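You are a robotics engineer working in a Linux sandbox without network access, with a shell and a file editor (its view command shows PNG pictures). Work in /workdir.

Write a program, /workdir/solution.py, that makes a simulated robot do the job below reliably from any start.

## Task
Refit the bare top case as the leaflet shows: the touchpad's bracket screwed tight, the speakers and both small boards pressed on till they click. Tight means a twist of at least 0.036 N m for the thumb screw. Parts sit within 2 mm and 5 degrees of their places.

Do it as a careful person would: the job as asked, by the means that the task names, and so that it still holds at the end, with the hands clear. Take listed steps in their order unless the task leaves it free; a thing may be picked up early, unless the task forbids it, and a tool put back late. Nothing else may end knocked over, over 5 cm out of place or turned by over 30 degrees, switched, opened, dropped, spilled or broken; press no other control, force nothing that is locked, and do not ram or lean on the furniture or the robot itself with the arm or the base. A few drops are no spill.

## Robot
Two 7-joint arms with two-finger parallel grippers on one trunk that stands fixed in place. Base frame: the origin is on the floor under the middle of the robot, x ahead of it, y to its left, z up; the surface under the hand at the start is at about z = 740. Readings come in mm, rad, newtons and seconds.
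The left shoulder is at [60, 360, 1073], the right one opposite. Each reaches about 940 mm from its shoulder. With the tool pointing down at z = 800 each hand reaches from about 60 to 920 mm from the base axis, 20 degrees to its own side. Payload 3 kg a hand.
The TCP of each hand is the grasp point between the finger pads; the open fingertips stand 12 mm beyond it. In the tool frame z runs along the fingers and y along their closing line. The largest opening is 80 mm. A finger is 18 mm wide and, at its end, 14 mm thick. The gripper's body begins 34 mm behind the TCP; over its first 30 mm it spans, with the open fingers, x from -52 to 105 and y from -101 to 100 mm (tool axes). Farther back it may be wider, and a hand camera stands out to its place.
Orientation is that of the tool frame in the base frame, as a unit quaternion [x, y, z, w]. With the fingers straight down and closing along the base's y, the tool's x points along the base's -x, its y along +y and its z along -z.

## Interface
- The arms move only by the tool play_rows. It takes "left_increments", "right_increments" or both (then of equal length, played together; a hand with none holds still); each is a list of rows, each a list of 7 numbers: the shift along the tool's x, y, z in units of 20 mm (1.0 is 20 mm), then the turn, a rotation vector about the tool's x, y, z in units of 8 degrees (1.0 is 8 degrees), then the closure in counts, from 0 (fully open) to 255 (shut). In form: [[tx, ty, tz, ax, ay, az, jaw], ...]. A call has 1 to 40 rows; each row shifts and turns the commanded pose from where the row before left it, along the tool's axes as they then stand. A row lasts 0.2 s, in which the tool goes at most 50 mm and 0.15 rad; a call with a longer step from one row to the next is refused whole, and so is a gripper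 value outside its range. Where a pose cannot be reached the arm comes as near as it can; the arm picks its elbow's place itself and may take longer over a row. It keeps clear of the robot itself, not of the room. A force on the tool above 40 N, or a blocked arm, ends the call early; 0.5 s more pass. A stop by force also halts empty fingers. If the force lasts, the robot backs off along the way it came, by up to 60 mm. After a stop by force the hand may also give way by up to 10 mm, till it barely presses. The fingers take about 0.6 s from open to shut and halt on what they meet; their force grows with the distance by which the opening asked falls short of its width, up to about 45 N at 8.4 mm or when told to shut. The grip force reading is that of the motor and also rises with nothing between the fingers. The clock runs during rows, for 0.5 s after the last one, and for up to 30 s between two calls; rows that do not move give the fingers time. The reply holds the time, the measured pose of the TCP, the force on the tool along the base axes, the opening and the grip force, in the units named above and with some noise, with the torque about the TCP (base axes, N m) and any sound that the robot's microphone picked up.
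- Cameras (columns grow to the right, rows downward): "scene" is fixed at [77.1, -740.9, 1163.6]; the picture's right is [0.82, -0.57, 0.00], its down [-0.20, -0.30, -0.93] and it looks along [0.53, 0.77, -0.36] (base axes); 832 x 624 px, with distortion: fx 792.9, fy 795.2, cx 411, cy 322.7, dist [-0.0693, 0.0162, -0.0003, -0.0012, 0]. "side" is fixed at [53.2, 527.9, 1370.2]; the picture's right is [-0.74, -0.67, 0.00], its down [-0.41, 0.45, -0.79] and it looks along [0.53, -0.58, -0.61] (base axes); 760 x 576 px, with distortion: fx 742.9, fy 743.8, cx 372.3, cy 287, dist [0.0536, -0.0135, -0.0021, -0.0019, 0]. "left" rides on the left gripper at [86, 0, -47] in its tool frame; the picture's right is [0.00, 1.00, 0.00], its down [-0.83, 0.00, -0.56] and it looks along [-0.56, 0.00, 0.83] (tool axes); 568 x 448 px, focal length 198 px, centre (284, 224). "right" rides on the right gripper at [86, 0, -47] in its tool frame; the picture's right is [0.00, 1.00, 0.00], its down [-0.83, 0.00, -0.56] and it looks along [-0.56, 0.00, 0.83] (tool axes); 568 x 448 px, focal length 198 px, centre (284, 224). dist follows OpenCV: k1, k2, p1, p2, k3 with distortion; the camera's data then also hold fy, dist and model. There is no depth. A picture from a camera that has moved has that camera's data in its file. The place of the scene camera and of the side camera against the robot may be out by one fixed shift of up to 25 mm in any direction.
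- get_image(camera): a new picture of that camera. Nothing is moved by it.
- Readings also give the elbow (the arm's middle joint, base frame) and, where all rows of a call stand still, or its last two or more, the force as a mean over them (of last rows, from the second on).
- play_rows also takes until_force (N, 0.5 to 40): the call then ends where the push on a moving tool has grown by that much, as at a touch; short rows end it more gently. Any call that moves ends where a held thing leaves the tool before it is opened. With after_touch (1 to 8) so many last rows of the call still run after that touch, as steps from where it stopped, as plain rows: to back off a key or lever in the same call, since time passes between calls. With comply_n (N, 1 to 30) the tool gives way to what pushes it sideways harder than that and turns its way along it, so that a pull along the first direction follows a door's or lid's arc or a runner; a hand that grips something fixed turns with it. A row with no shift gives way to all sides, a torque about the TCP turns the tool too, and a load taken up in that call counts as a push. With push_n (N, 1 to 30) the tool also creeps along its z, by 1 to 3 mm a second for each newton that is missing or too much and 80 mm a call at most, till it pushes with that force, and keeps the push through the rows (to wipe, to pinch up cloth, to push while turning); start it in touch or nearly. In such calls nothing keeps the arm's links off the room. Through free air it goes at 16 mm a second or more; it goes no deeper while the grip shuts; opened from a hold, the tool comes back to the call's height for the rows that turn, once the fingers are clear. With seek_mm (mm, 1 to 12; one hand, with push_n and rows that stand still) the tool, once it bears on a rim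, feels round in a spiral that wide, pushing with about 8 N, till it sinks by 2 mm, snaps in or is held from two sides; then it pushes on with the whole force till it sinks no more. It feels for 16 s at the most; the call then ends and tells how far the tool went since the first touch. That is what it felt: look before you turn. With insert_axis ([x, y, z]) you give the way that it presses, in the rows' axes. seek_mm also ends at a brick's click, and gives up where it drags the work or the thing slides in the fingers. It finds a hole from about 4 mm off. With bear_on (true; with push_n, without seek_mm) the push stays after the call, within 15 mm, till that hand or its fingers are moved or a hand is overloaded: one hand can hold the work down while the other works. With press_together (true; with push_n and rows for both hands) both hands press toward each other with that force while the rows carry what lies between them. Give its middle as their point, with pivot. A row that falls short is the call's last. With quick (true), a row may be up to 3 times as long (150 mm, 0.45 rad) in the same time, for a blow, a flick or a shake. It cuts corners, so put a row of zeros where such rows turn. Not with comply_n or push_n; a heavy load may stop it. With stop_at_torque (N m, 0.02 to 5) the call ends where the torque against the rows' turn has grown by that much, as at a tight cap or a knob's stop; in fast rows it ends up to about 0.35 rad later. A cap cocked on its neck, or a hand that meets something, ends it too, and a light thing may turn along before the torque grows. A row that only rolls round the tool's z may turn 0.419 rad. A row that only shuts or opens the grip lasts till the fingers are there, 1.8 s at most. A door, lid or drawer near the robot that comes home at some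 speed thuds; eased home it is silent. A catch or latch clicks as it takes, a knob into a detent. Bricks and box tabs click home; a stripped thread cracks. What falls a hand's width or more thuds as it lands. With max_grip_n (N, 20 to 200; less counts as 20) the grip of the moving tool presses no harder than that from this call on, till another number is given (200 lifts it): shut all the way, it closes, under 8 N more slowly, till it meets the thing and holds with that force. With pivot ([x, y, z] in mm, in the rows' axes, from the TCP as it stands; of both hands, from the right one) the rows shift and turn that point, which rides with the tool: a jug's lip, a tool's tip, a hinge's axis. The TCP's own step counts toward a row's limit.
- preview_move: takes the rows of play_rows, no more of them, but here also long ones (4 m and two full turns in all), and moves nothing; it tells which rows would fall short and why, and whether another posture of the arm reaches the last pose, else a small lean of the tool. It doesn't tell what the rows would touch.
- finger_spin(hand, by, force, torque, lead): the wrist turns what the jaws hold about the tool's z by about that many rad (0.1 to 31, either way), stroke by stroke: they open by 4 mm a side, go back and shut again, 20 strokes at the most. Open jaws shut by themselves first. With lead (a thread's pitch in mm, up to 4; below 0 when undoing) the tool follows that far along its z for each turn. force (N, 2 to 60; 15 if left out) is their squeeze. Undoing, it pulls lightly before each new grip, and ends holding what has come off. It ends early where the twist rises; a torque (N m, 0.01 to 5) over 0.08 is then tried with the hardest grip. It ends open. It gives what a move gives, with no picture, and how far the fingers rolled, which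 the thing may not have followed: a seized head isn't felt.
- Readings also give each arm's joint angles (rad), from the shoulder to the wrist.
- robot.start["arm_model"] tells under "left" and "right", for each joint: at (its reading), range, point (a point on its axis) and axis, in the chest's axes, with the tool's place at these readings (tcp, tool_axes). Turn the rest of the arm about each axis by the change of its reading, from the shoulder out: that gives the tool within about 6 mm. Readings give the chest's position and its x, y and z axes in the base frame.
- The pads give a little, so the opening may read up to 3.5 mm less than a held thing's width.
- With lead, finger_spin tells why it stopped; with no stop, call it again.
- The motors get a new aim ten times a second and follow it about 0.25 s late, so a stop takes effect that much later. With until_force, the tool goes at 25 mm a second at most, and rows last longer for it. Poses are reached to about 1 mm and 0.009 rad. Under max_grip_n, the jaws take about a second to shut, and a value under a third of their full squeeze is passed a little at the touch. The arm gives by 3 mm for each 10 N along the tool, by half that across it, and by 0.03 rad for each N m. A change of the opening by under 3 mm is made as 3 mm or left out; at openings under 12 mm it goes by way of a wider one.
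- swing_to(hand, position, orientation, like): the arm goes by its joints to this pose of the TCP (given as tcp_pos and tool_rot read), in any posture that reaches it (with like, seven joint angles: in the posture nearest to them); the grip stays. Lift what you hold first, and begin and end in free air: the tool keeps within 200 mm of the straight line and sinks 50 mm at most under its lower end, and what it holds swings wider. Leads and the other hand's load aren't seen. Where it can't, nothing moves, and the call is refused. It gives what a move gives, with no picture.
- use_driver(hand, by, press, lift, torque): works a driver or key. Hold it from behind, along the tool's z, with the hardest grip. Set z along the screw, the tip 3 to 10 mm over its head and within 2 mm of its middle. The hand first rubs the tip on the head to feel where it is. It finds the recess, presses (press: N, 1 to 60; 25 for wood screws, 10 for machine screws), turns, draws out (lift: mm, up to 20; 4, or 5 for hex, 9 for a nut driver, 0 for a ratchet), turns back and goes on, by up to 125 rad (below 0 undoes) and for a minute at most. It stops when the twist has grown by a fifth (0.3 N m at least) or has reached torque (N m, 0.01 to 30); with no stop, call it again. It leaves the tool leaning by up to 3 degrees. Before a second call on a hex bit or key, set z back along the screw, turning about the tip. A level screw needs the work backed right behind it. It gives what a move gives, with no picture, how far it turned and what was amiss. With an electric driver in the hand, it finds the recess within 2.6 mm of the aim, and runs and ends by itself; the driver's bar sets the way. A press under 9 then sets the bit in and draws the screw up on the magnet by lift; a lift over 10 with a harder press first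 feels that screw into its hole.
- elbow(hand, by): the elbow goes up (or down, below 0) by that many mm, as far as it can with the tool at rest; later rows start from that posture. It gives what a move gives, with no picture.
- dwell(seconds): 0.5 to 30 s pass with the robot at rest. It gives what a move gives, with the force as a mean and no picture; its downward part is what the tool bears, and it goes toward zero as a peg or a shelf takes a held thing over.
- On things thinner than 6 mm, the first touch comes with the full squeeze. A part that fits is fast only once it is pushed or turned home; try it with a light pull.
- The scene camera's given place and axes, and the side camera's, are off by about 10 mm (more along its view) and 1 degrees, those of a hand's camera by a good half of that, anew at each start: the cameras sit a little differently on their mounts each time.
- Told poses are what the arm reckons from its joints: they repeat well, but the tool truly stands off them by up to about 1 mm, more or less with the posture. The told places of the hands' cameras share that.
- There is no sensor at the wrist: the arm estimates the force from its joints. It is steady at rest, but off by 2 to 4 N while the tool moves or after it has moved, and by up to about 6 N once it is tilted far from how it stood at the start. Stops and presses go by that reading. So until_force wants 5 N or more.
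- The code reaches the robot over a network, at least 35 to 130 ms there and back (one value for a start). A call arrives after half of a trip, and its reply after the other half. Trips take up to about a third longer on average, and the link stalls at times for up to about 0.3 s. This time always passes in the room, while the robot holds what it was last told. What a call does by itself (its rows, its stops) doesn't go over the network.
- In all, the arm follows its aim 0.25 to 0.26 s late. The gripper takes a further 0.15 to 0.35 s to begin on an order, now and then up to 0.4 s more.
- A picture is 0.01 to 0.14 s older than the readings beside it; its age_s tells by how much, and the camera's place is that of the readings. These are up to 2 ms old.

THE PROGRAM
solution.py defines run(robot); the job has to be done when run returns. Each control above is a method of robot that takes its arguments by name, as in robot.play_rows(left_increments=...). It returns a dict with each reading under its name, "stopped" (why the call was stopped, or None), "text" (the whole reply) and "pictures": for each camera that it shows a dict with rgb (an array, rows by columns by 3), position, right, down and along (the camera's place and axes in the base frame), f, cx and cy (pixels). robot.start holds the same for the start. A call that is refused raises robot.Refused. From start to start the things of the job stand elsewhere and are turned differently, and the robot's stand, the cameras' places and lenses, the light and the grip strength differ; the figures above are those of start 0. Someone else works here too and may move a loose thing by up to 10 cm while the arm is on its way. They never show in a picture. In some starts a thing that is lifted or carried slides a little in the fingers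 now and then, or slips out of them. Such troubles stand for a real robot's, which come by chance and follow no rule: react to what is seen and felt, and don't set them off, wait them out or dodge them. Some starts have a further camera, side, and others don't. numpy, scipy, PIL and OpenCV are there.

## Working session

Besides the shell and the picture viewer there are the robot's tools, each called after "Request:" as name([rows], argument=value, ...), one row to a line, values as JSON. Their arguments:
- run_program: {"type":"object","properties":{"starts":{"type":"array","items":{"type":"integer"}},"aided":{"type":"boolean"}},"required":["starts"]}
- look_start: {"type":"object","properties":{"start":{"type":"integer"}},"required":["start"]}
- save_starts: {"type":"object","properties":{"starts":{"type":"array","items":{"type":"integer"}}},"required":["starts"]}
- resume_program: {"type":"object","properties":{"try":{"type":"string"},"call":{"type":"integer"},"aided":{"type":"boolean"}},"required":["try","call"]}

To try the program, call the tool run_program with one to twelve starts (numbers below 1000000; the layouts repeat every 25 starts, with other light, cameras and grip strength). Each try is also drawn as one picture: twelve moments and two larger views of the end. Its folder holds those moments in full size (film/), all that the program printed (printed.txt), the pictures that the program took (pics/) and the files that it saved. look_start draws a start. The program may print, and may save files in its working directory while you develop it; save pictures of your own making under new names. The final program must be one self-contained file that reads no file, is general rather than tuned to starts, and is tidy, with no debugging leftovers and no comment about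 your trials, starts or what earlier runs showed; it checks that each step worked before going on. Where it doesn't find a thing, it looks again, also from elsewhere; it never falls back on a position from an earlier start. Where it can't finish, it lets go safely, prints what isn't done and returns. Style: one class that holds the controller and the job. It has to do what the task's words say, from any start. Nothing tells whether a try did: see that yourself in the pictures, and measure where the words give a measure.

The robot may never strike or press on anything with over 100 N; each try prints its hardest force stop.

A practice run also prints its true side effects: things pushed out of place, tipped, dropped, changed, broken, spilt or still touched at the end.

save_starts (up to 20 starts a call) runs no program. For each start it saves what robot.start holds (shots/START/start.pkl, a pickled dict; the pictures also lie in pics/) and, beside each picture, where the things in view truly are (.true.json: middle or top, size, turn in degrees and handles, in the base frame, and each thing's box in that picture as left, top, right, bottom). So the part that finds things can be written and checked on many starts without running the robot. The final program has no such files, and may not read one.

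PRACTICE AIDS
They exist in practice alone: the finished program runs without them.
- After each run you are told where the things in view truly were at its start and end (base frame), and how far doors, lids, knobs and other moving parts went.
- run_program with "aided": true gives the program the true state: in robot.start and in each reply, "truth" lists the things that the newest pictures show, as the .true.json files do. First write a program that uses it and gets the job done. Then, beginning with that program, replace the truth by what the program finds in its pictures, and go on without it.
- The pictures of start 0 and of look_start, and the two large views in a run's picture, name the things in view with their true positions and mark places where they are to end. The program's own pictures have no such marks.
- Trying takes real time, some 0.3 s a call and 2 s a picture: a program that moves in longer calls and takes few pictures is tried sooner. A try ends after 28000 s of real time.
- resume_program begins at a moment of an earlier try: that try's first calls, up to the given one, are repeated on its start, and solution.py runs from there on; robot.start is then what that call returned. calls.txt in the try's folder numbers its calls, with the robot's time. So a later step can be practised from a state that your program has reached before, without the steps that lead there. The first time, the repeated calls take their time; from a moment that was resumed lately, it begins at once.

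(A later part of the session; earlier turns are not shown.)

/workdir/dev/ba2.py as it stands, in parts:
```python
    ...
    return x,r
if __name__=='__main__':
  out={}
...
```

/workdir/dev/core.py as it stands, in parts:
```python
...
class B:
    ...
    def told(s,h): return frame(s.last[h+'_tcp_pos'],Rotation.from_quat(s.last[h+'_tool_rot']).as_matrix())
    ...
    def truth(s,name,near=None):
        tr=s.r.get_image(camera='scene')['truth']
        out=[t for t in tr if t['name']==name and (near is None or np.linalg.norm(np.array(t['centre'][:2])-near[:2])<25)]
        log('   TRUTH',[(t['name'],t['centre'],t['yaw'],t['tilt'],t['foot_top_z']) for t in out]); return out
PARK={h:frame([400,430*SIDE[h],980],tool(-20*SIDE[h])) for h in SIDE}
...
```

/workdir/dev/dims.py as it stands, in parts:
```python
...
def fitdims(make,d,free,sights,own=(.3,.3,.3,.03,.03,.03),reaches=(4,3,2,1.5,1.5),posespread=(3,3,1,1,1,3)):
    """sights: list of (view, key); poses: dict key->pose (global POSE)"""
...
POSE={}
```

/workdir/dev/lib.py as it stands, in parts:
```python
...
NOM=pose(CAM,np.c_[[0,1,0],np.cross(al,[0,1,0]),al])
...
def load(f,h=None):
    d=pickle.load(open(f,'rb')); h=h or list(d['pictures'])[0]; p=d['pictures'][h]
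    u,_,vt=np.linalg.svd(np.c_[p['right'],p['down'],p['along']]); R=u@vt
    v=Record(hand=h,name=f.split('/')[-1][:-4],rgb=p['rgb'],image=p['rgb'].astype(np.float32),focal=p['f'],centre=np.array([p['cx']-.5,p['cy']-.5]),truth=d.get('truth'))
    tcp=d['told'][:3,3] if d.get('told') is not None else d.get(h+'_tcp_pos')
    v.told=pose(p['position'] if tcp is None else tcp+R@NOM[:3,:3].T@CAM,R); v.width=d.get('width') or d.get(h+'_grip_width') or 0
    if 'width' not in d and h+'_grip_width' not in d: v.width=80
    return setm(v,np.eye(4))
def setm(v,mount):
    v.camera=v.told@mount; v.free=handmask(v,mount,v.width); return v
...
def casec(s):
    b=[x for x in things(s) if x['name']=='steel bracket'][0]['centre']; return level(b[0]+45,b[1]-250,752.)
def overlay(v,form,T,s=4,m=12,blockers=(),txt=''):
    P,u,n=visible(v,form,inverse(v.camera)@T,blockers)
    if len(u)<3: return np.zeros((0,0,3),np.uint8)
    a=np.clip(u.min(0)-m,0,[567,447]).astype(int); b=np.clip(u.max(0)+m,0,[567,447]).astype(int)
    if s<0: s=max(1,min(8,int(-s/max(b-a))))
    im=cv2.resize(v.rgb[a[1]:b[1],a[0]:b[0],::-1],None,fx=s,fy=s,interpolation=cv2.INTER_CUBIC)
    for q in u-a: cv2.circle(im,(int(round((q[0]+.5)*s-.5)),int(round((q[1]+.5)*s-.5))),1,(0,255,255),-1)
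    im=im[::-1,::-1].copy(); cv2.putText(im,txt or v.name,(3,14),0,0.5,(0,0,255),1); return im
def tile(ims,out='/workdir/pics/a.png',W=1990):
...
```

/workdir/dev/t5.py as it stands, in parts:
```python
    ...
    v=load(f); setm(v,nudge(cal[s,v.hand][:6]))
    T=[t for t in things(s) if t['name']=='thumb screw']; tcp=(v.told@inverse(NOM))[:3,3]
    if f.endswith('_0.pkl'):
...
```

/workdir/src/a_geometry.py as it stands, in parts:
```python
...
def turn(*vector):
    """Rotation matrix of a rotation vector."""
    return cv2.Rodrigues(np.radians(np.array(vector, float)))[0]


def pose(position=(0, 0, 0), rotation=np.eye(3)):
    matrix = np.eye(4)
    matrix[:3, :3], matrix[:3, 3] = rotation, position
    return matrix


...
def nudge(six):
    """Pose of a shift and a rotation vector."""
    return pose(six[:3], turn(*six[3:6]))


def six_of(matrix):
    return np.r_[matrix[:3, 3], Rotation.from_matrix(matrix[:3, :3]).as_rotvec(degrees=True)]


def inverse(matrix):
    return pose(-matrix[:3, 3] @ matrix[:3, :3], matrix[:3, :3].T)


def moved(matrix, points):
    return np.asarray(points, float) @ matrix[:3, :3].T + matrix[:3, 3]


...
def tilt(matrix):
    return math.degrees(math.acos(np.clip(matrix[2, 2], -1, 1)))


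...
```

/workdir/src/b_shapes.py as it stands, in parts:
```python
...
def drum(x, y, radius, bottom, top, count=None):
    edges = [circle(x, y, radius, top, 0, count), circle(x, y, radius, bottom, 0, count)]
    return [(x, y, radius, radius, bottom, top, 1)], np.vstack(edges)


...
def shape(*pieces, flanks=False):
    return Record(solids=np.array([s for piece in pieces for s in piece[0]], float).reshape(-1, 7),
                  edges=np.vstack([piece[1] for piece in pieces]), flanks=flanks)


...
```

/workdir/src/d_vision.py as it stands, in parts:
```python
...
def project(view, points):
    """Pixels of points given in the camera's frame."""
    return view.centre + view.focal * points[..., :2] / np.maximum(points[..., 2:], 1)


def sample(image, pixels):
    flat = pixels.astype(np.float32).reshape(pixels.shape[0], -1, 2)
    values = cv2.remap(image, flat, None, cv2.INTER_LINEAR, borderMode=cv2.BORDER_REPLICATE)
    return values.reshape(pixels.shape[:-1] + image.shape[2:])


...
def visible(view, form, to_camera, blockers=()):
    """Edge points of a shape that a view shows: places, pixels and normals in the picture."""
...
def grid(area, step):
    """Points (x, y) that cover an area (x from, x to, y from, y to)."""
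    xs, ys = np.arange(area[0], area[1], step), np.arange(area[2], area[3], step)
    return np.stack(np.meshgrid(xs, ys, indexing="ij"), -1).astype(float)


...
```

View /workdir/pics/a.png

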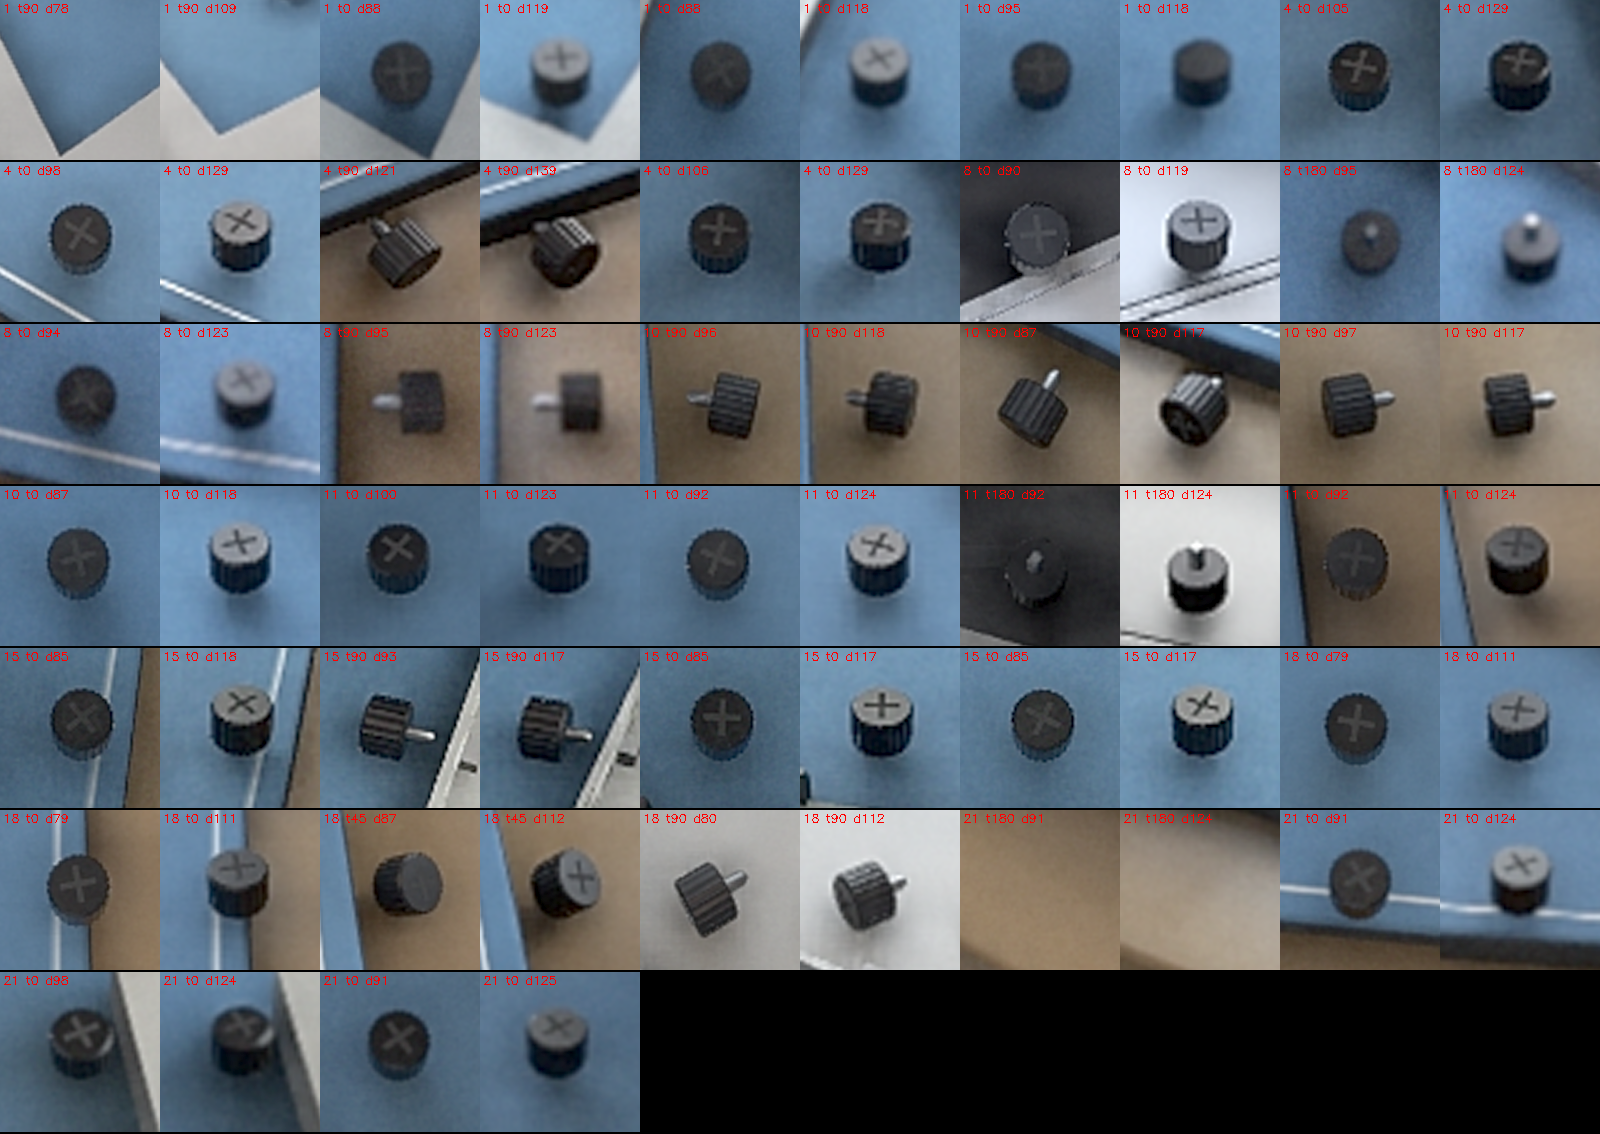

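```bash
cd /workdir/dev; cat > t6.py <<'E'
from dims import *
cal=pickle.load(open('cal.pkl','rb'))
def cases():
  for s in (1,4,8,10,11,15,18,21):
    for f in sorted(glob.glob(f'/workdir/runs/007_start{s}/O[2-5]_0.pkl')):
        vs=[load(f),load(f.replace('_0.pkl','_1.pkl'))]
        for v in vs: setm(v,nudge(cal[s,v.hand][:6]))
        T=[t for t in vs[1].truth if t['name']=='thumb screw']; tcp=(vs[1].told@inverse(NOM))[:3,3]
        t=min(T,key=lambda t:np.linalg.norm(tcp-t['centre']))
        yield s,vs,t
if __name__=='__main__':
  HEAD=shape(drum(0,0,5,-3.3,3.3,28),flanks=True); ims=[]; sights=[]
  for k,(s,vs,t) in enumerate(cases()):
    c=np.array(t['centre'])+(0,0,{0:2,180:-2}.get(t['tilt'],0)); t0=time.time()
    hyp=[(0,0)]+[(45,y) for y in range(0,360,45)]+[(90,y) for y in range(0,180,30)]
    R=[fit(HEAD,pose(c,turn(0,0,y)@turn(0,a,0)),vs,(3,3,3,15,15,.1),(5,4,3,2,1.5,1.5)) for a,y in hyp]
    R.sort(key=lambda r:-r[1]); T,sup=R[0]; o=[r for r in R if abs(r[0][:3,2]@T[:3,2])<.94]
    print(s,t['tilt'],(T[:3,3]-t['centre']).round(1),'h',round(T[2,3]-t['foot_top_z'][0],1),'tilt',round(tilt(T)),'sup',round(sup,2),'next',round(o[0][1],2) if o else None,round(time.time()-t0,2))
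    POSE[k]=T; sights+=[(v,k) for v in vs if k%2==0 or t['tilt']]
    ims+=[overlay(v,HEAD,T,-190,5,txt=f'{s} {t["tilt"]}') for v in vs]
  tile(ims)
  fitdims(lambda d:shape(drum(0,0,d['r'],-d['h'],d['h'],28)),dict(r=5,h=3.3),['r','h'],sights,posespread=(2,2,2,5,5,.1),reaches=(2,1.5,1.5))
E
python3 t6.py
```

```text
1 90 [ 0.6  1.1 -0.9] h 6.1 tilt 45 sup 0.73 next 0.73 0.1
1 0 [0.8 0.3 0.9] h 6.9 tilt 20 sup 0.73 next 0.52 0.1
1 0 [-0.2  0.   2.5] h 8.5 tilt 9 sup 0.62 next 0.62 0.1
1 0 [0.7 1.1 0.1] h 6.1 tilt 33 sup 0.7 next 0.67 0.1
4 0 [ 0.1  1.4 -0.8] h 5.2 tilt 4 sup 0.74 next 0.72 0.1
4 0 [-0.1 -0.2  1.6] h 7.6 tilt 10 sup 0.77 next 0.73 0.1
4 90 [ 0.2 -1.6 -1.5] h 4.5 tilt 89 sup 0.83 next 0.67 0.1
4 0 [ 0.1  0.9 -0.3] h 5.7 tilt 2 sup 0.72 next 0.71 0.1
8 0 [0.2 0.4 1.5] h 7.5 tilt 2 sup 0.75 next 0.67 0.1
8 180 [ 1.3 -1.1 -1.8] h 4.2 tilt 9 sup 0.73 next 0.63 0.1
8 0 [ 0.7 -0.6  1.9] h 7.9 tilt 20 sup 0.71 next 0.61 0.1
8 90 [ 0.3 -2.5 -0.2] h 6.8 tilt 80 sup 0.58 next 0.5 0.1
10 90 [ 1.8 -0.5  0.3] h 6.3 tilt 94 sup 0.81 next 0.57 0.1
10 90 [-1.6  0.6 -0.7] h 5.3 tilt 91 sup 0.74 next 0.62 0.1
10 90 [-2.   0.4 -0.4] h 5.6 tilt 90 sup 0.81 next 0.58 0.1
10 0 [-0.3  0.   1.9] h 7.9 tilt 9 sup 0.71 next 0.66 0.1
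11 0 [-0.   0.8  1.3] h 7.3 tilt 45 sup 0.78 next 0.72 0.11
11 0 [-0.3  0.2  1.4] h 7.4 tilt 10 sup 0.76 next 0.72 0.1
11 180 [-0.2  0.4 -2.8] h 3.2 tilt 1 sup 0.69 next 0.53 0.1
11 0 [0.5 0.3 0.7] h 6.7 tilt 30 sup 0.7 next 0.69 0.1
15 0 [ 0.5 -0.1  1.1] h 7.1 tilt 1 sup 0.77 next 0.69 0.1
15 90 [-2.4  0.  -1.2] h 4.8 tilt 91 sup 0.75 next 0.57 0.1
15 0 [ 0.5 -0.1  0.9] h 6.9 tilt 0 sup 0.8 next 0.66 0.11
15 0 [ 0.2 -0.3  1.3] h 7.3 tilt 7 sup 0.73 next 0.68 0.1
18 0 [-0.8 -0.2  1.8] h 7.8 tilt 10 sup 0.66 next 0.59 0.1
18 0 [0.3 0.3 1.1] h 7.1 tilt 23 sup 0.73 next 0.69 0.1
18 45 [1.2 0.6 0.4] h 9.4 tilt 48 sup 0.83 next 0.67 0.1
18 90 [ 0.1  0.8 -3.5] h 3.5 tilt 42 sup 0.54 next 0.53 0.1
21 180 [ 0.7  0.8 -2. ] h 4.0 tilt 4 sup 0.76 next 0.56 0.1
21 0 [ 1.5  0.2 -0.4] h 5.6 tilt 42 sup 0.69 next 0.64 0.1
21 0 [0.3 1.3 0.7] h 6.7 tilt 2 sup 0.7 next 0.66 0.1
21 0 [1.2 0.3 0.5] h 6.5 tilt 34 sup 0.72 next 0.54 0.1
{'r': 4.77, 'h': 3.32} med 0.23 1734
```

View /workdir/pics/a.png

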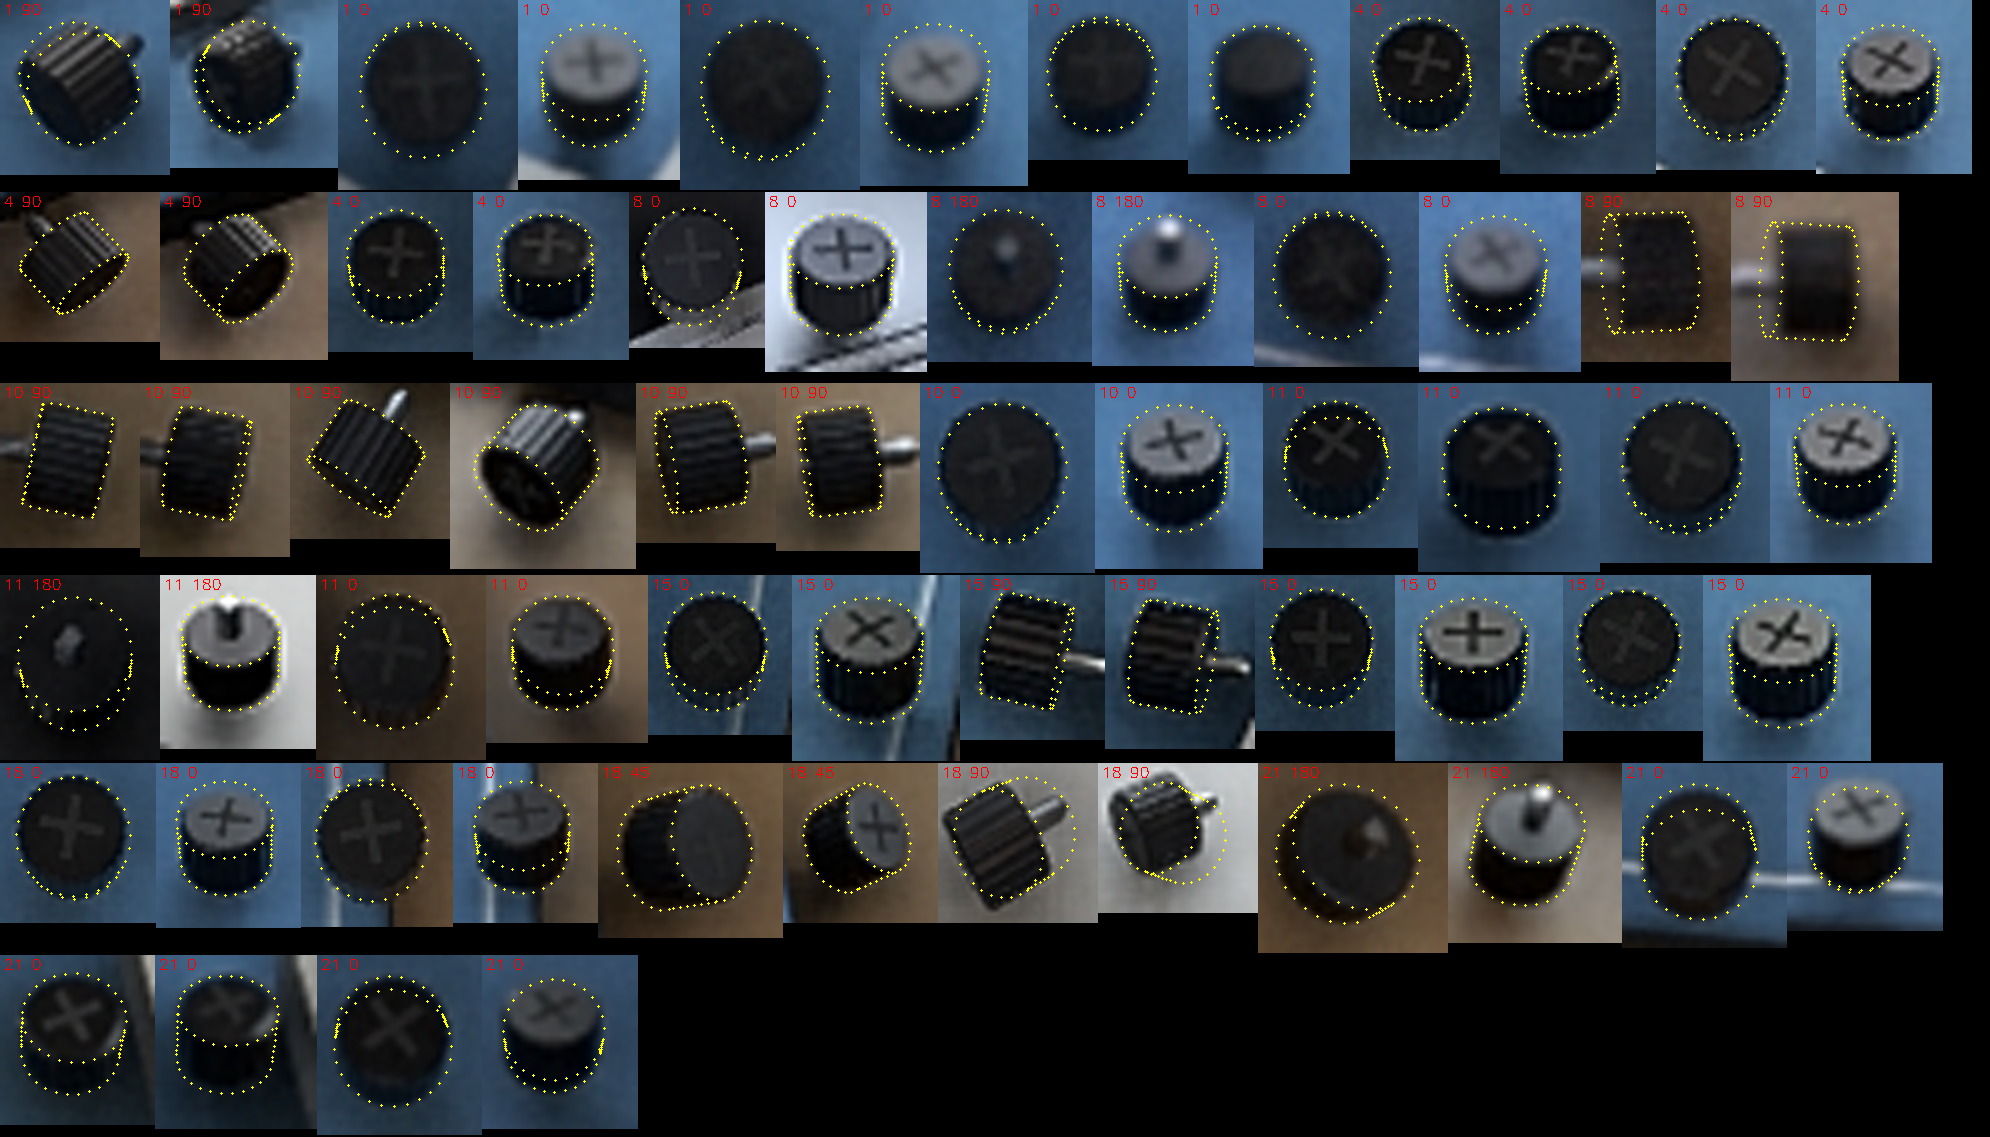

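```bash
cd /workdir/dev; cat > t7.py <<'E'
from t6 import *
SCREW=shape(drum(0,0,4.8,-3.3,3.3,28),drum(0,0,1.15,-7.7,-3.3,4),flanks=True)
RESTS=[(0,7.7,[0]),(180,3.4,[0]),(46,6.0,range(0,360,20)),(90,5,range(0,360,12))]
def ground(C,p):
    x,y=moved(inverse(C),p)[:2]
    if abs(x)<93.6 and abs(y)<143.6 and not(abs(x+50.1)<22.3 and abs(y)<41.4): return 752+.5*(x>-8)
    return 748 if abs(x+35)<170 and abs(y)<390 else 740
def field(v,K):
    dx,dy=(cv2.Sobel(v.image,-1,*o,ksize=3,scale=1/8) for o in((1,0),(0,1)))
    d=((dx+1j*dy)**2).mean(2); d=d/(np.abs(d)+1e-6)*(np.abs(d)**.5/(np.abs(d)**.5+K))
    return np.dstack([d.real,d.imag]).astype(np.float32)
def appraise(form,T,views,shifts):
    tot=0;cnt=0
    for v in views:
        to=inverse(v.camera); P,u,n=visible(v,form,to@T)
        if not len(P): continue
        du=project(v,moved(to,T[:3,3]+shifts))-project(v,moved(to,T[:3,3]))
        n2=(n[:,0]+1j*n[:,1])**2; f=sample(v.edges,u[None]+du[:,None])
        tot=tot+(f[...,0]*n2.real+f[...,1]*n2.imag).sum(1); cnt+=len(P)
    return tot/max(cnt,1)
def screw_fit(vs,c,z,K=6):
    for v in vs: v.edges=field(v,K)
    g=grid((-5,5.01,-5,5.01),.5).reshape(-1,2); sh=np.vstack([np.c_[g,np.full(len(g),dz)] for dz in(-.5,0,.5)]); out=[]
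    for a,hh,ys in RESTS:
        for y in ys:
            T=pose((c[0],c[1],z+hh),turn(0,0,y)@turn(0,a,0)); s=appraise(SCREW,T,vs,sh); i=s.argmax(); out.append((s[i],a,y,pose(sh[i])@T))
    out.sort(key=lambda o:-o[0]); return out
if __name__=='__main__':
  ims=[]
  for k,(s,vs,t) in enumerate(cases()):
    c=np.array(t['centre']); t0=time.time(); z=ground(casec(s),c)
    out=screw_fit(vs,c,z,float(sys.argv[1])); sc,a,y,T=out[0]; o=[r for r in out if r[3][:3,2]@T[:3,2]<.8][0]
    T2,sup=fit(SCREW,T,vs,(1,1,1,3,3,.1) if a==90 else (1,1,1,.5,.5,.1),(1.5,1.5,1.5))
    print(s,t['tilt'],'->',a,y,round(sc,2),'next',o[1],o[2],round(o[0],2),(T2[:3,3]-t['centre']).round(1),'h',round(T2[2,3]-z,1),'sup',round(sup,2),'XXX' if abs(a-t['tilt'])>5 else '')
    ims+=[overlay(v,SCREW,T2,-160,5,txt=f'{s} {t["tilt"]}') for v in vs if t['tilt']]
  print(time.time()-t0); tile(ims)
E
python3 t7.py 6; for k in 2 15 40; do python3 t7.py $k | awk '/next/{m=$6-$10; if(mn==""||m<mn)mn=m; s+=m/$6; n++} /XXX/{x++} END{print mn,s/n,x}'; done
```

```text
1 90 -> 90 96 0.49 next 46 160 0.44 [-0.1  1.5 -0. ] h 5.0 sup 0.7 
1 0 -> 0 0 0.6 next 46 200 0.47 [ 0.1 -0.1  1.8] h 7.8 sup 0.78 
1 0 -> 0 0 0.63 next 46 180 0.47 [0.1 0.  1.5] h 7.5 sup 0.81 
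1 0 -> 0 0 0.66 next 46 240 0.64 [0.2 0.1 1.7] h 7.7 sup 0.75 
4 0 -> 0 0 0.62 next 46 260 0.58 [-0.1  0.4  0.5] h 6.5 sup 0.79 
4 0 -> 0 0 0.71 next 46 200 0.52 [-0.1 -0.2  1.7] h 7.7 sup 0.91 
4 90 -> 90 276 0.45 next 46 200 0.34 [-0.3 -1.9 -0.9] h 4.1 sup 0.81 
4 0 -> 0 0 0.64 next 46 260 0.57 [-0.1  0.   1. ] h 7.0 sup 0.83 
8 0 -> 0 0 0.5 next 46 140 0.38 [0.1 0.5 1.6] h 8.1 sup 0.75 
8 180 -> 180 0 0.54 next 0 0 0.46 [ 1.5 -0.9 -2.7] h 3.3 sup 0.77 
8 0 -> 0 0 0.62 next 46 180 0.49 [ 0.4 -0.8  2. ] h 8.0 sup 0.75 
8 90 -> 90 264 0.5 next 90 84 0.42 [ 0.2 -3.3 -0. ] h 5.0 sup 0.87 
10 90 -> 90 336 0.43 next 90 156 0.38 [ 2.  -1.   0.7] h 5.7 sup 0.75 
10 90 -> 90 180 0.48 next 90 0 0.36 [-1.7  0.4 -0.4] h 4.6 sup 0.78 
10 90 -> 90 180 0.53 next 90 0 0.43 [-2.   0.3 -0.3] h 4.7 sup 0.81 
10 0 -> 0 0 0.66 next 46 200 0.49 [-0.3  0.1  2.3] h 8.3 sup 0.85 
11 0 -> 0 0 0.65 next 46 260 0.59 [0.  0.9 0.7] h 6.7 sup 0.81 
11 0 -> 0 0 0.68 next 46 200 0.52 [-0.4  0.2  1.9] h 7.9 sup 0.87 
11 180 -> 0 0 0.45 next 180 0 0.43 [-2.8 -0.4  0.2] h 6.7 sup 0.47 XXX
11 0 -> 0 0 0.57 next 46 180 0.42 [-0.2  0.4  2. ] h 8.0 sup 0.78 
15 0 -> 0 0 0.65 next 46 200 0.47 [-0.1 -0.2  2. ] h 8.0 sup 0.88 
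15 90 -> 90 180 0.38 next 46 300 0.32 [-2.3 -0.3 -0.8] h 4.2 sup 0.7 
15 0 -> 0 0 0.61 next 46 180 0.48 [ 0.1 -0.2  1.6] h 7.6 sup 0.87 
15 0 -> 0 0 0.68 next 46 200 0.49 [-0.1 -0.4  2.1] h 8.1 sup 0.89 
18 0 -> 0 0 0.66 next 46 220 0.48 [-0.8  0.1  1.3] h 7.3 sup 0.82 
18 0 -> 0 0 0.56 next 46 180 0.39 [-0.5  0.3  2.1] h 8.1 sup 0.82 
18 45 -> 46 320 0.54 next 46 240 0.4 [1.2 0.2 0.9] h 4.9 sup 0.73 
18 90 -> 90 144 0.56 next 90 324 0.47 [-2.4  1.5 -0. ] h 5.0 sup 0.79 
21 180 -> 180 0 0.58 next 46 180 0.39 [ 0.5  0.8 -2.1] h 3.9 sup 0.78 
21 0 -> 0 0 0.62 next 46 180 0.53 [0.2 0.3 1.9] h 7.9 sup 0.8 
21 0 -> 0 0 0.47 next 46 260 0.38 [0.2 0.6 1.4] h 7.4 sup 0.74 
21 0 -> 0 0 0.62 next 46 160 0.52 [0.4 0.4 1.8] h 7.8 sup 0.81 
0.20624303817749023
0.01 0.174205 1
0.02 0.21027 1
0.01 0.219643 1
```

```bash
cd /workdir/dev; cat > ik.py <<'E'
from lib import *
st=pickle.load(open('/workdir/shots/0/start.pkl','rb')); AM=st['arm_model']
DOWN=np.diag([-1.,1,-1])
def tool(yaw,lean=0): return turn(0,0,yaw)@turn(0,lean,0)@DOWN
def fk(h,q):
    m=AM[h]; T=np.eye(4); pts=[]
    for j,a in zip(m['joints'],q):
        R=turn(*np.degrees(a-j['at'])*np.array(j['axis'])); p=np.array(j['point']); pts.append(moved(T,p)); T=T@pose(p-R@p,R)
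    return pose((0,0,1073))@T@pose(m['tcp'],np.array(m['tool_axes']).T),np.array(pts)+(0,0,1073)
def ik(h,T,q0):
    lo,hi=np.array([j['range'] for j in AM[h]['joints']]).T; mid=(lo+hi)/2
    r=least_squares(lambda q:np.r_[six_of(inverse(T)@fk(h,q)[0])*(1,1,1,3,3,3),.3*((q-mid)/(hi-lo)*2)**2,.3*(q-q0)],np.clip(q0,lo+.01,hi-.01),bounds=(lo,hi),max_nfev=40)
    return r.x,np.abs(r.fun[:6]).max()
if __name__=='__main__':
  print(AM['right'].keys(),[j['range'] for j in AM['right']['joints']])
  h='right'; q0=np.array(st['right_joint angles'])
  for P in ((420,0,860),(550,0,860)):
   for yaw in (-90,-120,-135,-60,-45):
    q=q0; A=fk(h,q0)[0]; worst=0
    B=pose(P,tool(yaw,90)); d=six_of(inverse(A)@B)
    for u in np.linspace(0,1,15):
        T=pose(A[:3,3]+u*(B[:3,3]-A[:3,3]),A[:3,:3]@turn(*(u*d[3:]))); q,e=ik(h,T,q); worst=max(worst,e)
    print(P,yaw,q,round(worst,1),fk(h,q)[1][[3,4,6]].round().tolist())
E
python3 ik.py; grep -v TRUTH ../runs/008_start13/log.txt | cut -c1-120 | head -40
```

```text
go         r 1.6 [ 399.8 -430.   979.8] yaw 19.7 e [-0.2  0.  -0.2] [ 0.  -0.2 -0.3] F [-0.3, -0.9, 1.8] T [0.12, -0.01,
go         l 4.2 [731.9 205.1 820.4] yaw -63.9 e [-0.2 -0.1  0.6] [ 0.3 -0.   0.1] F [-0.5, 1.0, -1.5] T [-0.03, -0.07, 
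exact      l 5.8 [732.3 204.7 781.5] yaw -64.0 e [ 0.2 -0.5 -0.3] [ 0.2  0.1 -0. ] F [1.63, 0.97, -0.53] T [-0.14, 0.11,
exact+     l 7.0 [731.8 205.2 782.1] yaw -64.0 e [-0.1 -0.5  0. ] [ 0.2  0.1 -0. ] F [0.6, 1.5, -1.2] T [-0.2, -0.04, 0.
exact+     l 8.2 [731.8 205.3 782.1] yaw -64.0 e [-0.4 -0.3  0.3] [ 0.2  0.1 -0. ] F [0.6, 1.6, -1.2] T [-0.21, -0.03, 0
go         l 9.8 [732.  205.2 770.8] yaw -64.0 e [-0.2 -0.4  1. ] [ 0.2  0.1 -0. ] F [0.1, 1.1, -1.4] T [-0.09, -0.04, 0
grip       l 11.7 [732.  205.2 770.9] yaw -63.9 e [-0.2 -0.4  1.1] [0.2 0.  0.1] F [0.35, 0.96, -1.41] T [-0.07, -0.01, 
go         l 13.1 [732.  205.6 804.9] yaw -63.9 e [-0.2 -0.   0.1] [0.3 0.1 0.1] F [1.9, 1.5, -2.1] T [-0.12, 0.1, 0.0] 
go         l 15.5 [575.  -12.2 805.6] yaw -89.9 e [ 0.1 -0.2  0.8] [-0.1  0.1  0.1] F [0.7, 1.5, -2.0] T [0.02, 0.09, 0.
exact      l 16.9 [575.2 -11.9 780. ] yaw -89.9 e [0.3 0.1 0.2] [-0.1  0.1  0.1] F [0.84, 0.73, -1.89] T [-0.06, 0.1, 0.
exact+     l 18.1 [575.3 -11.9 780. ] yaw -89.9 e [0.7 0.2 0.4] [-0.1  0.1  0.1] F [0.7, 0.8, -1.9] T [-0.06, 0.1, 0.2] 
exact+     l 19.3 [574.2 -12.4 780.1] yaw -89.9 e [ 0.  -0.2  0.7] [-0.1  0.1  0.1] F [0.8, 0.6, -2.1] T [-0.03, 0.13, 0
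down       l 21.0 [574.7 -12.2 771.1] yaw -89.9 e [0.5 0.  5.7] [-0.1  0.1  0.1] F [2.2, 0.7, -1.8] T [-0.03, 0.15, 0.19
grip       l 22.6 [574.7 -12.2 771. ] yaw -89.9 e [ 0.   0.  -0.1] [-0.   0.2 -0. ] F [1.88, 0.92, -1.77] T [-0.04, 0.15
go         l 24.0 [573.9 -12.4 806. ] yaw -89.9 e [-0.8 -0.2 -0.1] [0. 0. 0.] F [-0.1, 0.9, -1.6] T [-0.03, -0.07, -0.1]
go         l 26.2 [579.2 220.3 821.2] yaw -93.0 e [-0.8  0.3  0.4] [ 0.1 -0.1  0. ] F [1.1, 0.5, -2.4] T [0.17, 0.02, 0.
exact      l 27.8 [579.7 220.  783.6] yaw -93.0 e [-0.3  0.   0.8] [ 0.2 -0.1  0. ] F [1.31, 2.0, -0.73] T [0.0, 0.28, 0
go         l 29.4 [579.6 220.6 771.1] yaw -93.0 e [-0.4  0.6  0.3] [ 0.2 -0.1  0. ] F [1.8, 2.1, -0.7] T [-0.05, 0.2, 0.
grip       l 31.3 [579.5 220.6 771.1] yaw -93.0 e [-0.5  0.6  0.3] [ 0.2 -0.1  0. ] F [2.01, 1.92, -0.68] T [-0.03, 0.2,
go         l 32.7 [579.4 219.7 806.6] yaw -93.0 e [-0.6 -0.3  0.8] [ 0.2 -0.1  0. ] F [0.6, 0.9, -2.9] T [-0.02, 0.01, -
go         l 34.7 [574.  -30.4 804.7] yaw -90.3 e [-0.9 -0.4  0.2] [ 0.1 -0.2 -0.3] F [2.2, 1.3, -2.0] T [0.05, 0.22, 0.
exact      l 36.1 [574.2 -29.8 779.9] yaw -89.9 e [-0.7  0.2  0.4] [0.2 0.  0.1] F [0.59, 2.35, -3.13] T [-0.21, 0.22, 0
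exact+     l 37.3 [575.6 -30.4 779.7] yaw -89.9 e [ 0.  -0.2  0.6] [0.2 0.  0.1] F [0.8, 1.4, -3.1] T [-0.16, 0.16, 0.09
exact+     l 38.5 [574.2 -29.9 779.3] yaw -89.8 e [-0.7 -0.1  0.4] [ 0.2 -0.1  0.2] F [1.1, 1.3, -3.2] T [-0.09, 0.15, 0
down       l 40.3 [575.2 -29.8 770.5] yaw -89.8 e [0.3 0.  5.6] [ 0.2 -0.1  0.2] F [0.4, 0.8, -1.9] T [-0.06, -0.07, 0.1
grip       l 41.9 [574.3 -30.  770.5] yaw -89.8 e [-0.9 -0.2  0. ] [0. 0. 0.] F [0.02, 0.69, -2.08] T [-0.01, -0.05, 0.1
go         l 43.3 [574.5 -29.6 805.3] yaw -89.8 e [-0.7  0.2 -0.2] [0. 0. 0.] F [1.2, 2.5, -1.4] T [-0.18, 0.25, -0.06] 
go         l 46.7 [400.5 430.9 978.7] yaw -20.0 e [ 0.5  0.9 -1.3] [-0.2 -0.2 -0. ] F [1.3, 1.9, -1.6] T [-0.06, -0.01, 
go         r 49.3 [ 474.8 -127.5  818.6] yaw -0.1 e [ 1.8 -0.5  0.7] [ 0.1  0.  -0.1] F [-1.4, -2.0, -0.5] T [0.19, -0.0
exact      r 50.9 [ 475.1 -126.9  780.9] yaw -0.1 e [2.1 0.1 1. ] [ 0.1 -0.1 -0.1] F [0.27, -1.27, 0.18] T [0.21, 0.09, 
exact+     r 52.1 [ 473.9 -127.6  779.4] yaw -0.1 e [ 3.  -0.5  0.5] [ 0.2 -0.1 -0.1] F [1.4, -0.5, -0.8] T [0.26, 0.15,
exact+     r 53.3 [ 472.4 -126.9  780.5] yaw -0.1 e [-0.6  0.1  0.6] [0. 0. 0.] F [1.3, -1.3, -1.7] T [0.26, 0.17, 0.09]
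go         r 54.9 [ 472.3 -126.7  770.2] yaw 0.0 e [-0.7  0.3  2.3] [ 0.2 -0.1  0.1] F [-0.7, -3.7, 5.8] T [0.49, 0.03, 
grip       r 57.0 [ 472.3 -126.6  769.2] yaw -0.5 e [-0.7  0.4  1.3] [ 0.1 -0.1 -0.3] F [-0.58, -2.46, 4.25] T [0.29, 0.
go         r 58.4 [ 472.3 -127.1  803.1] yaw -0.5 e [-0.7 -0.1  0.2] [ 0.1 -0.1 -0.3] F [0.8, -0.5, -1.1] T [0.11, 0.06,
go         r 59.9 [555.8 -84.9 810. ] yaw -0.5 e [-1.1 -0.4  0.4] [-0.2 -0.1 -0.5] F [-0.2, -1.7, -0.7] T [0.26, 0.03, 0
exact      r 61.3 [556.6 -84.6 781. ] yaw -0.5 e [-0.3 -0.1  0.4] [-0.3 -0.1 -0.5] F [2.24, -1.99, 0.24] T [0.4, 0.28, 0
exact+     r 62.5 [556.6 -84.6 781.1] yaw -0.5 e [-0.6 -0.2  0.9] [-0.3 -0.1 -0.5] F [2.1, -2.0, 0.2] T [0.39, 0.27, 0.0
exact+     r 63.7 [556.5 -84.6 780.1] yaw -0.5 e [-1.  -0.3  0.4] [-0.3 -0.1 -0.5] F [1.6, -2.5, 0.5] T [0.35, 0.17, 0.0
down       r 65.2 [556.6 -84.7 775.8] yaw -0.5 e [-0.9 -0.4  8.1] [-0.2 -0.1 -0.5] F [2.0, -2.7, 0.5] T [0.41, 0.2, -0.0Traceback (most recent call last):
  File "/workdir/dev/ik.py", line 15, in <module>
    print(AM['right'].keys(),[j['range'] for j in AM['right']['joints']])
                                                  ~~~~~~~~~~~^^^^^^^^^^
KeyError: 'joints'
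```

```bash
cd /workdir/dev; python3 - <<'E'
import pickle
st=pickle.load(open('/workdir/shots/0/start.pkl','rb')); print(st['arm_model']['right'])
E
```

```text
{'at': [-0.03473, -0.03403, 0.00419, 2.33857, 0.00017, 0.83706, -0.03107], 'range': [[-2.86234, 2.86234], [-1.72788, 1.72788], [-2.86234, 2.86234], [0.10472, 3.03687], [-2.86234, 2.86234], [-0.57596, 3.12414], [-3.64774, 2.07694]], 'point': [[60.0, -360.0, 0.0], [60.0, -360.0, 0.0], [49.3, -359.6, 315.8], [131.7, -362.1, 318.6], [471.9, -372.5, 122.7], [471.9, -372.5, 122.7], [559.9, -375.2, 15.7]], 'axis': [[0.0, 0.0, 1.0], [0.0347, 0.9994, 0.0], [-0.0339, 0.0012, 0.9994], [0.0305, 0.9995, -0.0001], [0.7422, -0.0227, -0.6698], [0.0306, 0.9995, 0.0], [-0.0001, 0.0, -1.0]], 'slides': [False, False, False, False, False, False, False], 'tcp': [559.9, -375.2, -84.3], 'tool_axes': [[-1.0, -0.0004, 0.0001], [-0.0004, 1.0, 0.0], [-0.0001, 0.0, -1.0]]}
```

```bash
cd /workdir/dev; sed -i "s/for j,a in zip(m\['joints'\],q):/for j,a in zip([dict(at=a,point=p,axis=x) for a,p,x in zip(m['at'],m['point'],m['axis'])],q):/; s/np.array(\[j\['range'\] for j in AM\[h\]\['joints'\]\]).T/np.array(AM[h]['range']).T/; /print(AM/d" ik.py; sed -i 's/for yaw in (-90,-120,-135,-60,-45):/for yaw,roll in [(y,r) for y in (-90,-135,-45) for r in (0,90,45)]:/; s/B=pose(P,tool(yaw,90))/B=pose(P,tool(yaw,90)@turn(0,0,-roll))/; s/print(P,yaw,/print(P,yaw,roll,B[:3,0].round(1),/' ik.py; python3 ik.py
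```

```text
(420, 0, 860) -90 0 [-0.  0.  1.] [-0.01  0.56  0.4   2.43  1.88  1.31  0.11] 0.0 [[291.0, -329.0, 1301.0], [410.0, -207.0, 948.0], [420.0, -100.0, 860.0]]
(420, 0, 860) -90 90 [-1. -0.  0.] [ 0.07  0.54  0.33  2.44  1.9   1.35 -1.45] 0.0 [[287.0, -318.0, 1304.0], [409.0, -207.0, 947.0], [420.0, -100.0, 860.0]]
(420, 0, 860) -90 45 [-0.7  0.   0.7] [ 0.02  0.55  0.38  2.44  1.88  1.32 -0.67] 0.0 [[290.0, -326.0, 1302.0], [410.0, -207.0, 947.0], [420.0, -100.0, 860.0]]
(420, 0, 860) -135 0 [0. 0. 1.] [-0.17  0.63  0.75  2.67  2.86  1.46 -0.4 ] 0.0 [[300.0, -343.0, 1294.0], [298.0, -171.0, 941.0], [349.0, -71.0, 860.0]]
(420, 0, 860) -135 90 [-0.7  0.7  0. ] [-0.19  0.64  0.77  2.67  2.85  1.46 -1.98] 0.0 [[303.0, -348.0, 1291.0], [299.0, -171.0, 941.0], [349.0, -71.0, 860.0]]
(420, 0, 860) -135 45 [-0.5  0.5  0.7] [-0.17  0.63  0.75  2.67  2.86  1.46 -1.18] 0.0 [[300.0, -343.0, 1294.0], [298.0, -171.0, 941.0], [349.0, -71.0, 860.0]]
(420, 0, 860) -45 0 [-0.  0.  1.] [0.11 0.77 0.28 1.96 1.07 1.6  0.47] 0.0 [[332.0, -306.0, 1246.0], [538.0, -175.0, 938.0], [491.0, -71.0, 860.0]]
(420, 0, 860) -45 90 [-0.7 -0.7  0. ] [ 0.04  0.78  0.35  1.96  1.03  1.57 -1.08] 0.0 [[336.0, -319.0, 1243.0], [537.0, -176.0, 938.0], [491.0, -71.0, 860.0]]
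(420, 0, 860) -45 45 [-0.5 -0.5  0.7] [ 0.05  0.78  0.35  1.96  1.04  1.57 -0.3 ] 0.0 [[335.0, -318.0, 1243.0], [537.0, -176.0, 938.0], [491.0, -71.0, 860.0]]
(550, 0, 860) -90 0 [-0.  0.  1.] [-0.08  0.74  0.42  2.07  1.7   1.23  0.33] 0.0 [[330.0, -347.0, 1256.0], [522.0, -207.0, 943.0], [550.0, -100.0, 860.0]]
(550, 0, 860) -90 90 [-1. -0.  0.] [-0.08  0.74  0.42  2.07  1.7   1.23 -1.25] 0.0 [[330.0, -347.0, 1256.0], [522.0, -207.0, 943.0], [550.0, -100.0, 860.0]]
(550, 0, 860) -90 45 [-0.7  0.   0.7] [-0.1   0.74  0.44  2.07  1.69  1.21 -0.46] 0.0 [[331.0, -351.0, 1255.0], [522.0, -207.0, 943.0], [550.0, -100.0, 860.0]]
(550, 0, 860) -135 0 [0. 0. 1.] [-0.11  0.67  0.6   2.34  2.75  1.23 -0.25] 0.0 [[313.0, -340.0, 1279.0], [419.0, -162.0, 945.0], [479.0, -71.0, 860.0]]
(550, 0, 860) -135 90 [-0.7  0.7  0. ] [ 0.11  0.6   0.42  2.35  2.8   1.27 -1.71] 0.0 [[295.0, -302.0, 1292.0], [412.0, -155.0, 947.0], [479.0, -71.0, 860.0]]
(550, 0, 860) -135 45 [-0.5  0.5  0.7] [-0.01  0.63  0.52  2.35  2.77  1.25 -0.98] 0.0 [[305.0, -322.0, 1286.0], [416.0, -158.0, 946.0], [479.0, -71.0, 860.0]]
(550, 0, 860) -45 0 [-0.  0.  1.] [0.1  1.04 0.26 1.43 1.01 1.76 0.7 ] 0.0 [[369.0, -309.0, 1166.0], [656.0, -186.0, 928.0], [621.0, -71.0, 860.0]]
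(550, 0, 860) -45 90 [-0.7 -0.7  0. ] [ 0.01  1.06  0.38  1.44  0.92  1.71 -0.84] 0.0 [[373.0, -327.0, 1161.0], [655.0, -188.0, 926.0], [621.0, -71.0, 860.0]]
(550, 0, 860) -45 45 [-0.5 -0.5  0.7] [ 0.03  1.05  0.35  1.44  0.95  1.72 -0.07] 0.0 [[372.0, -322.0, 1162.0], [655.0, -187.0, 926.0], [621.0, -71.0, 860.0]]
```

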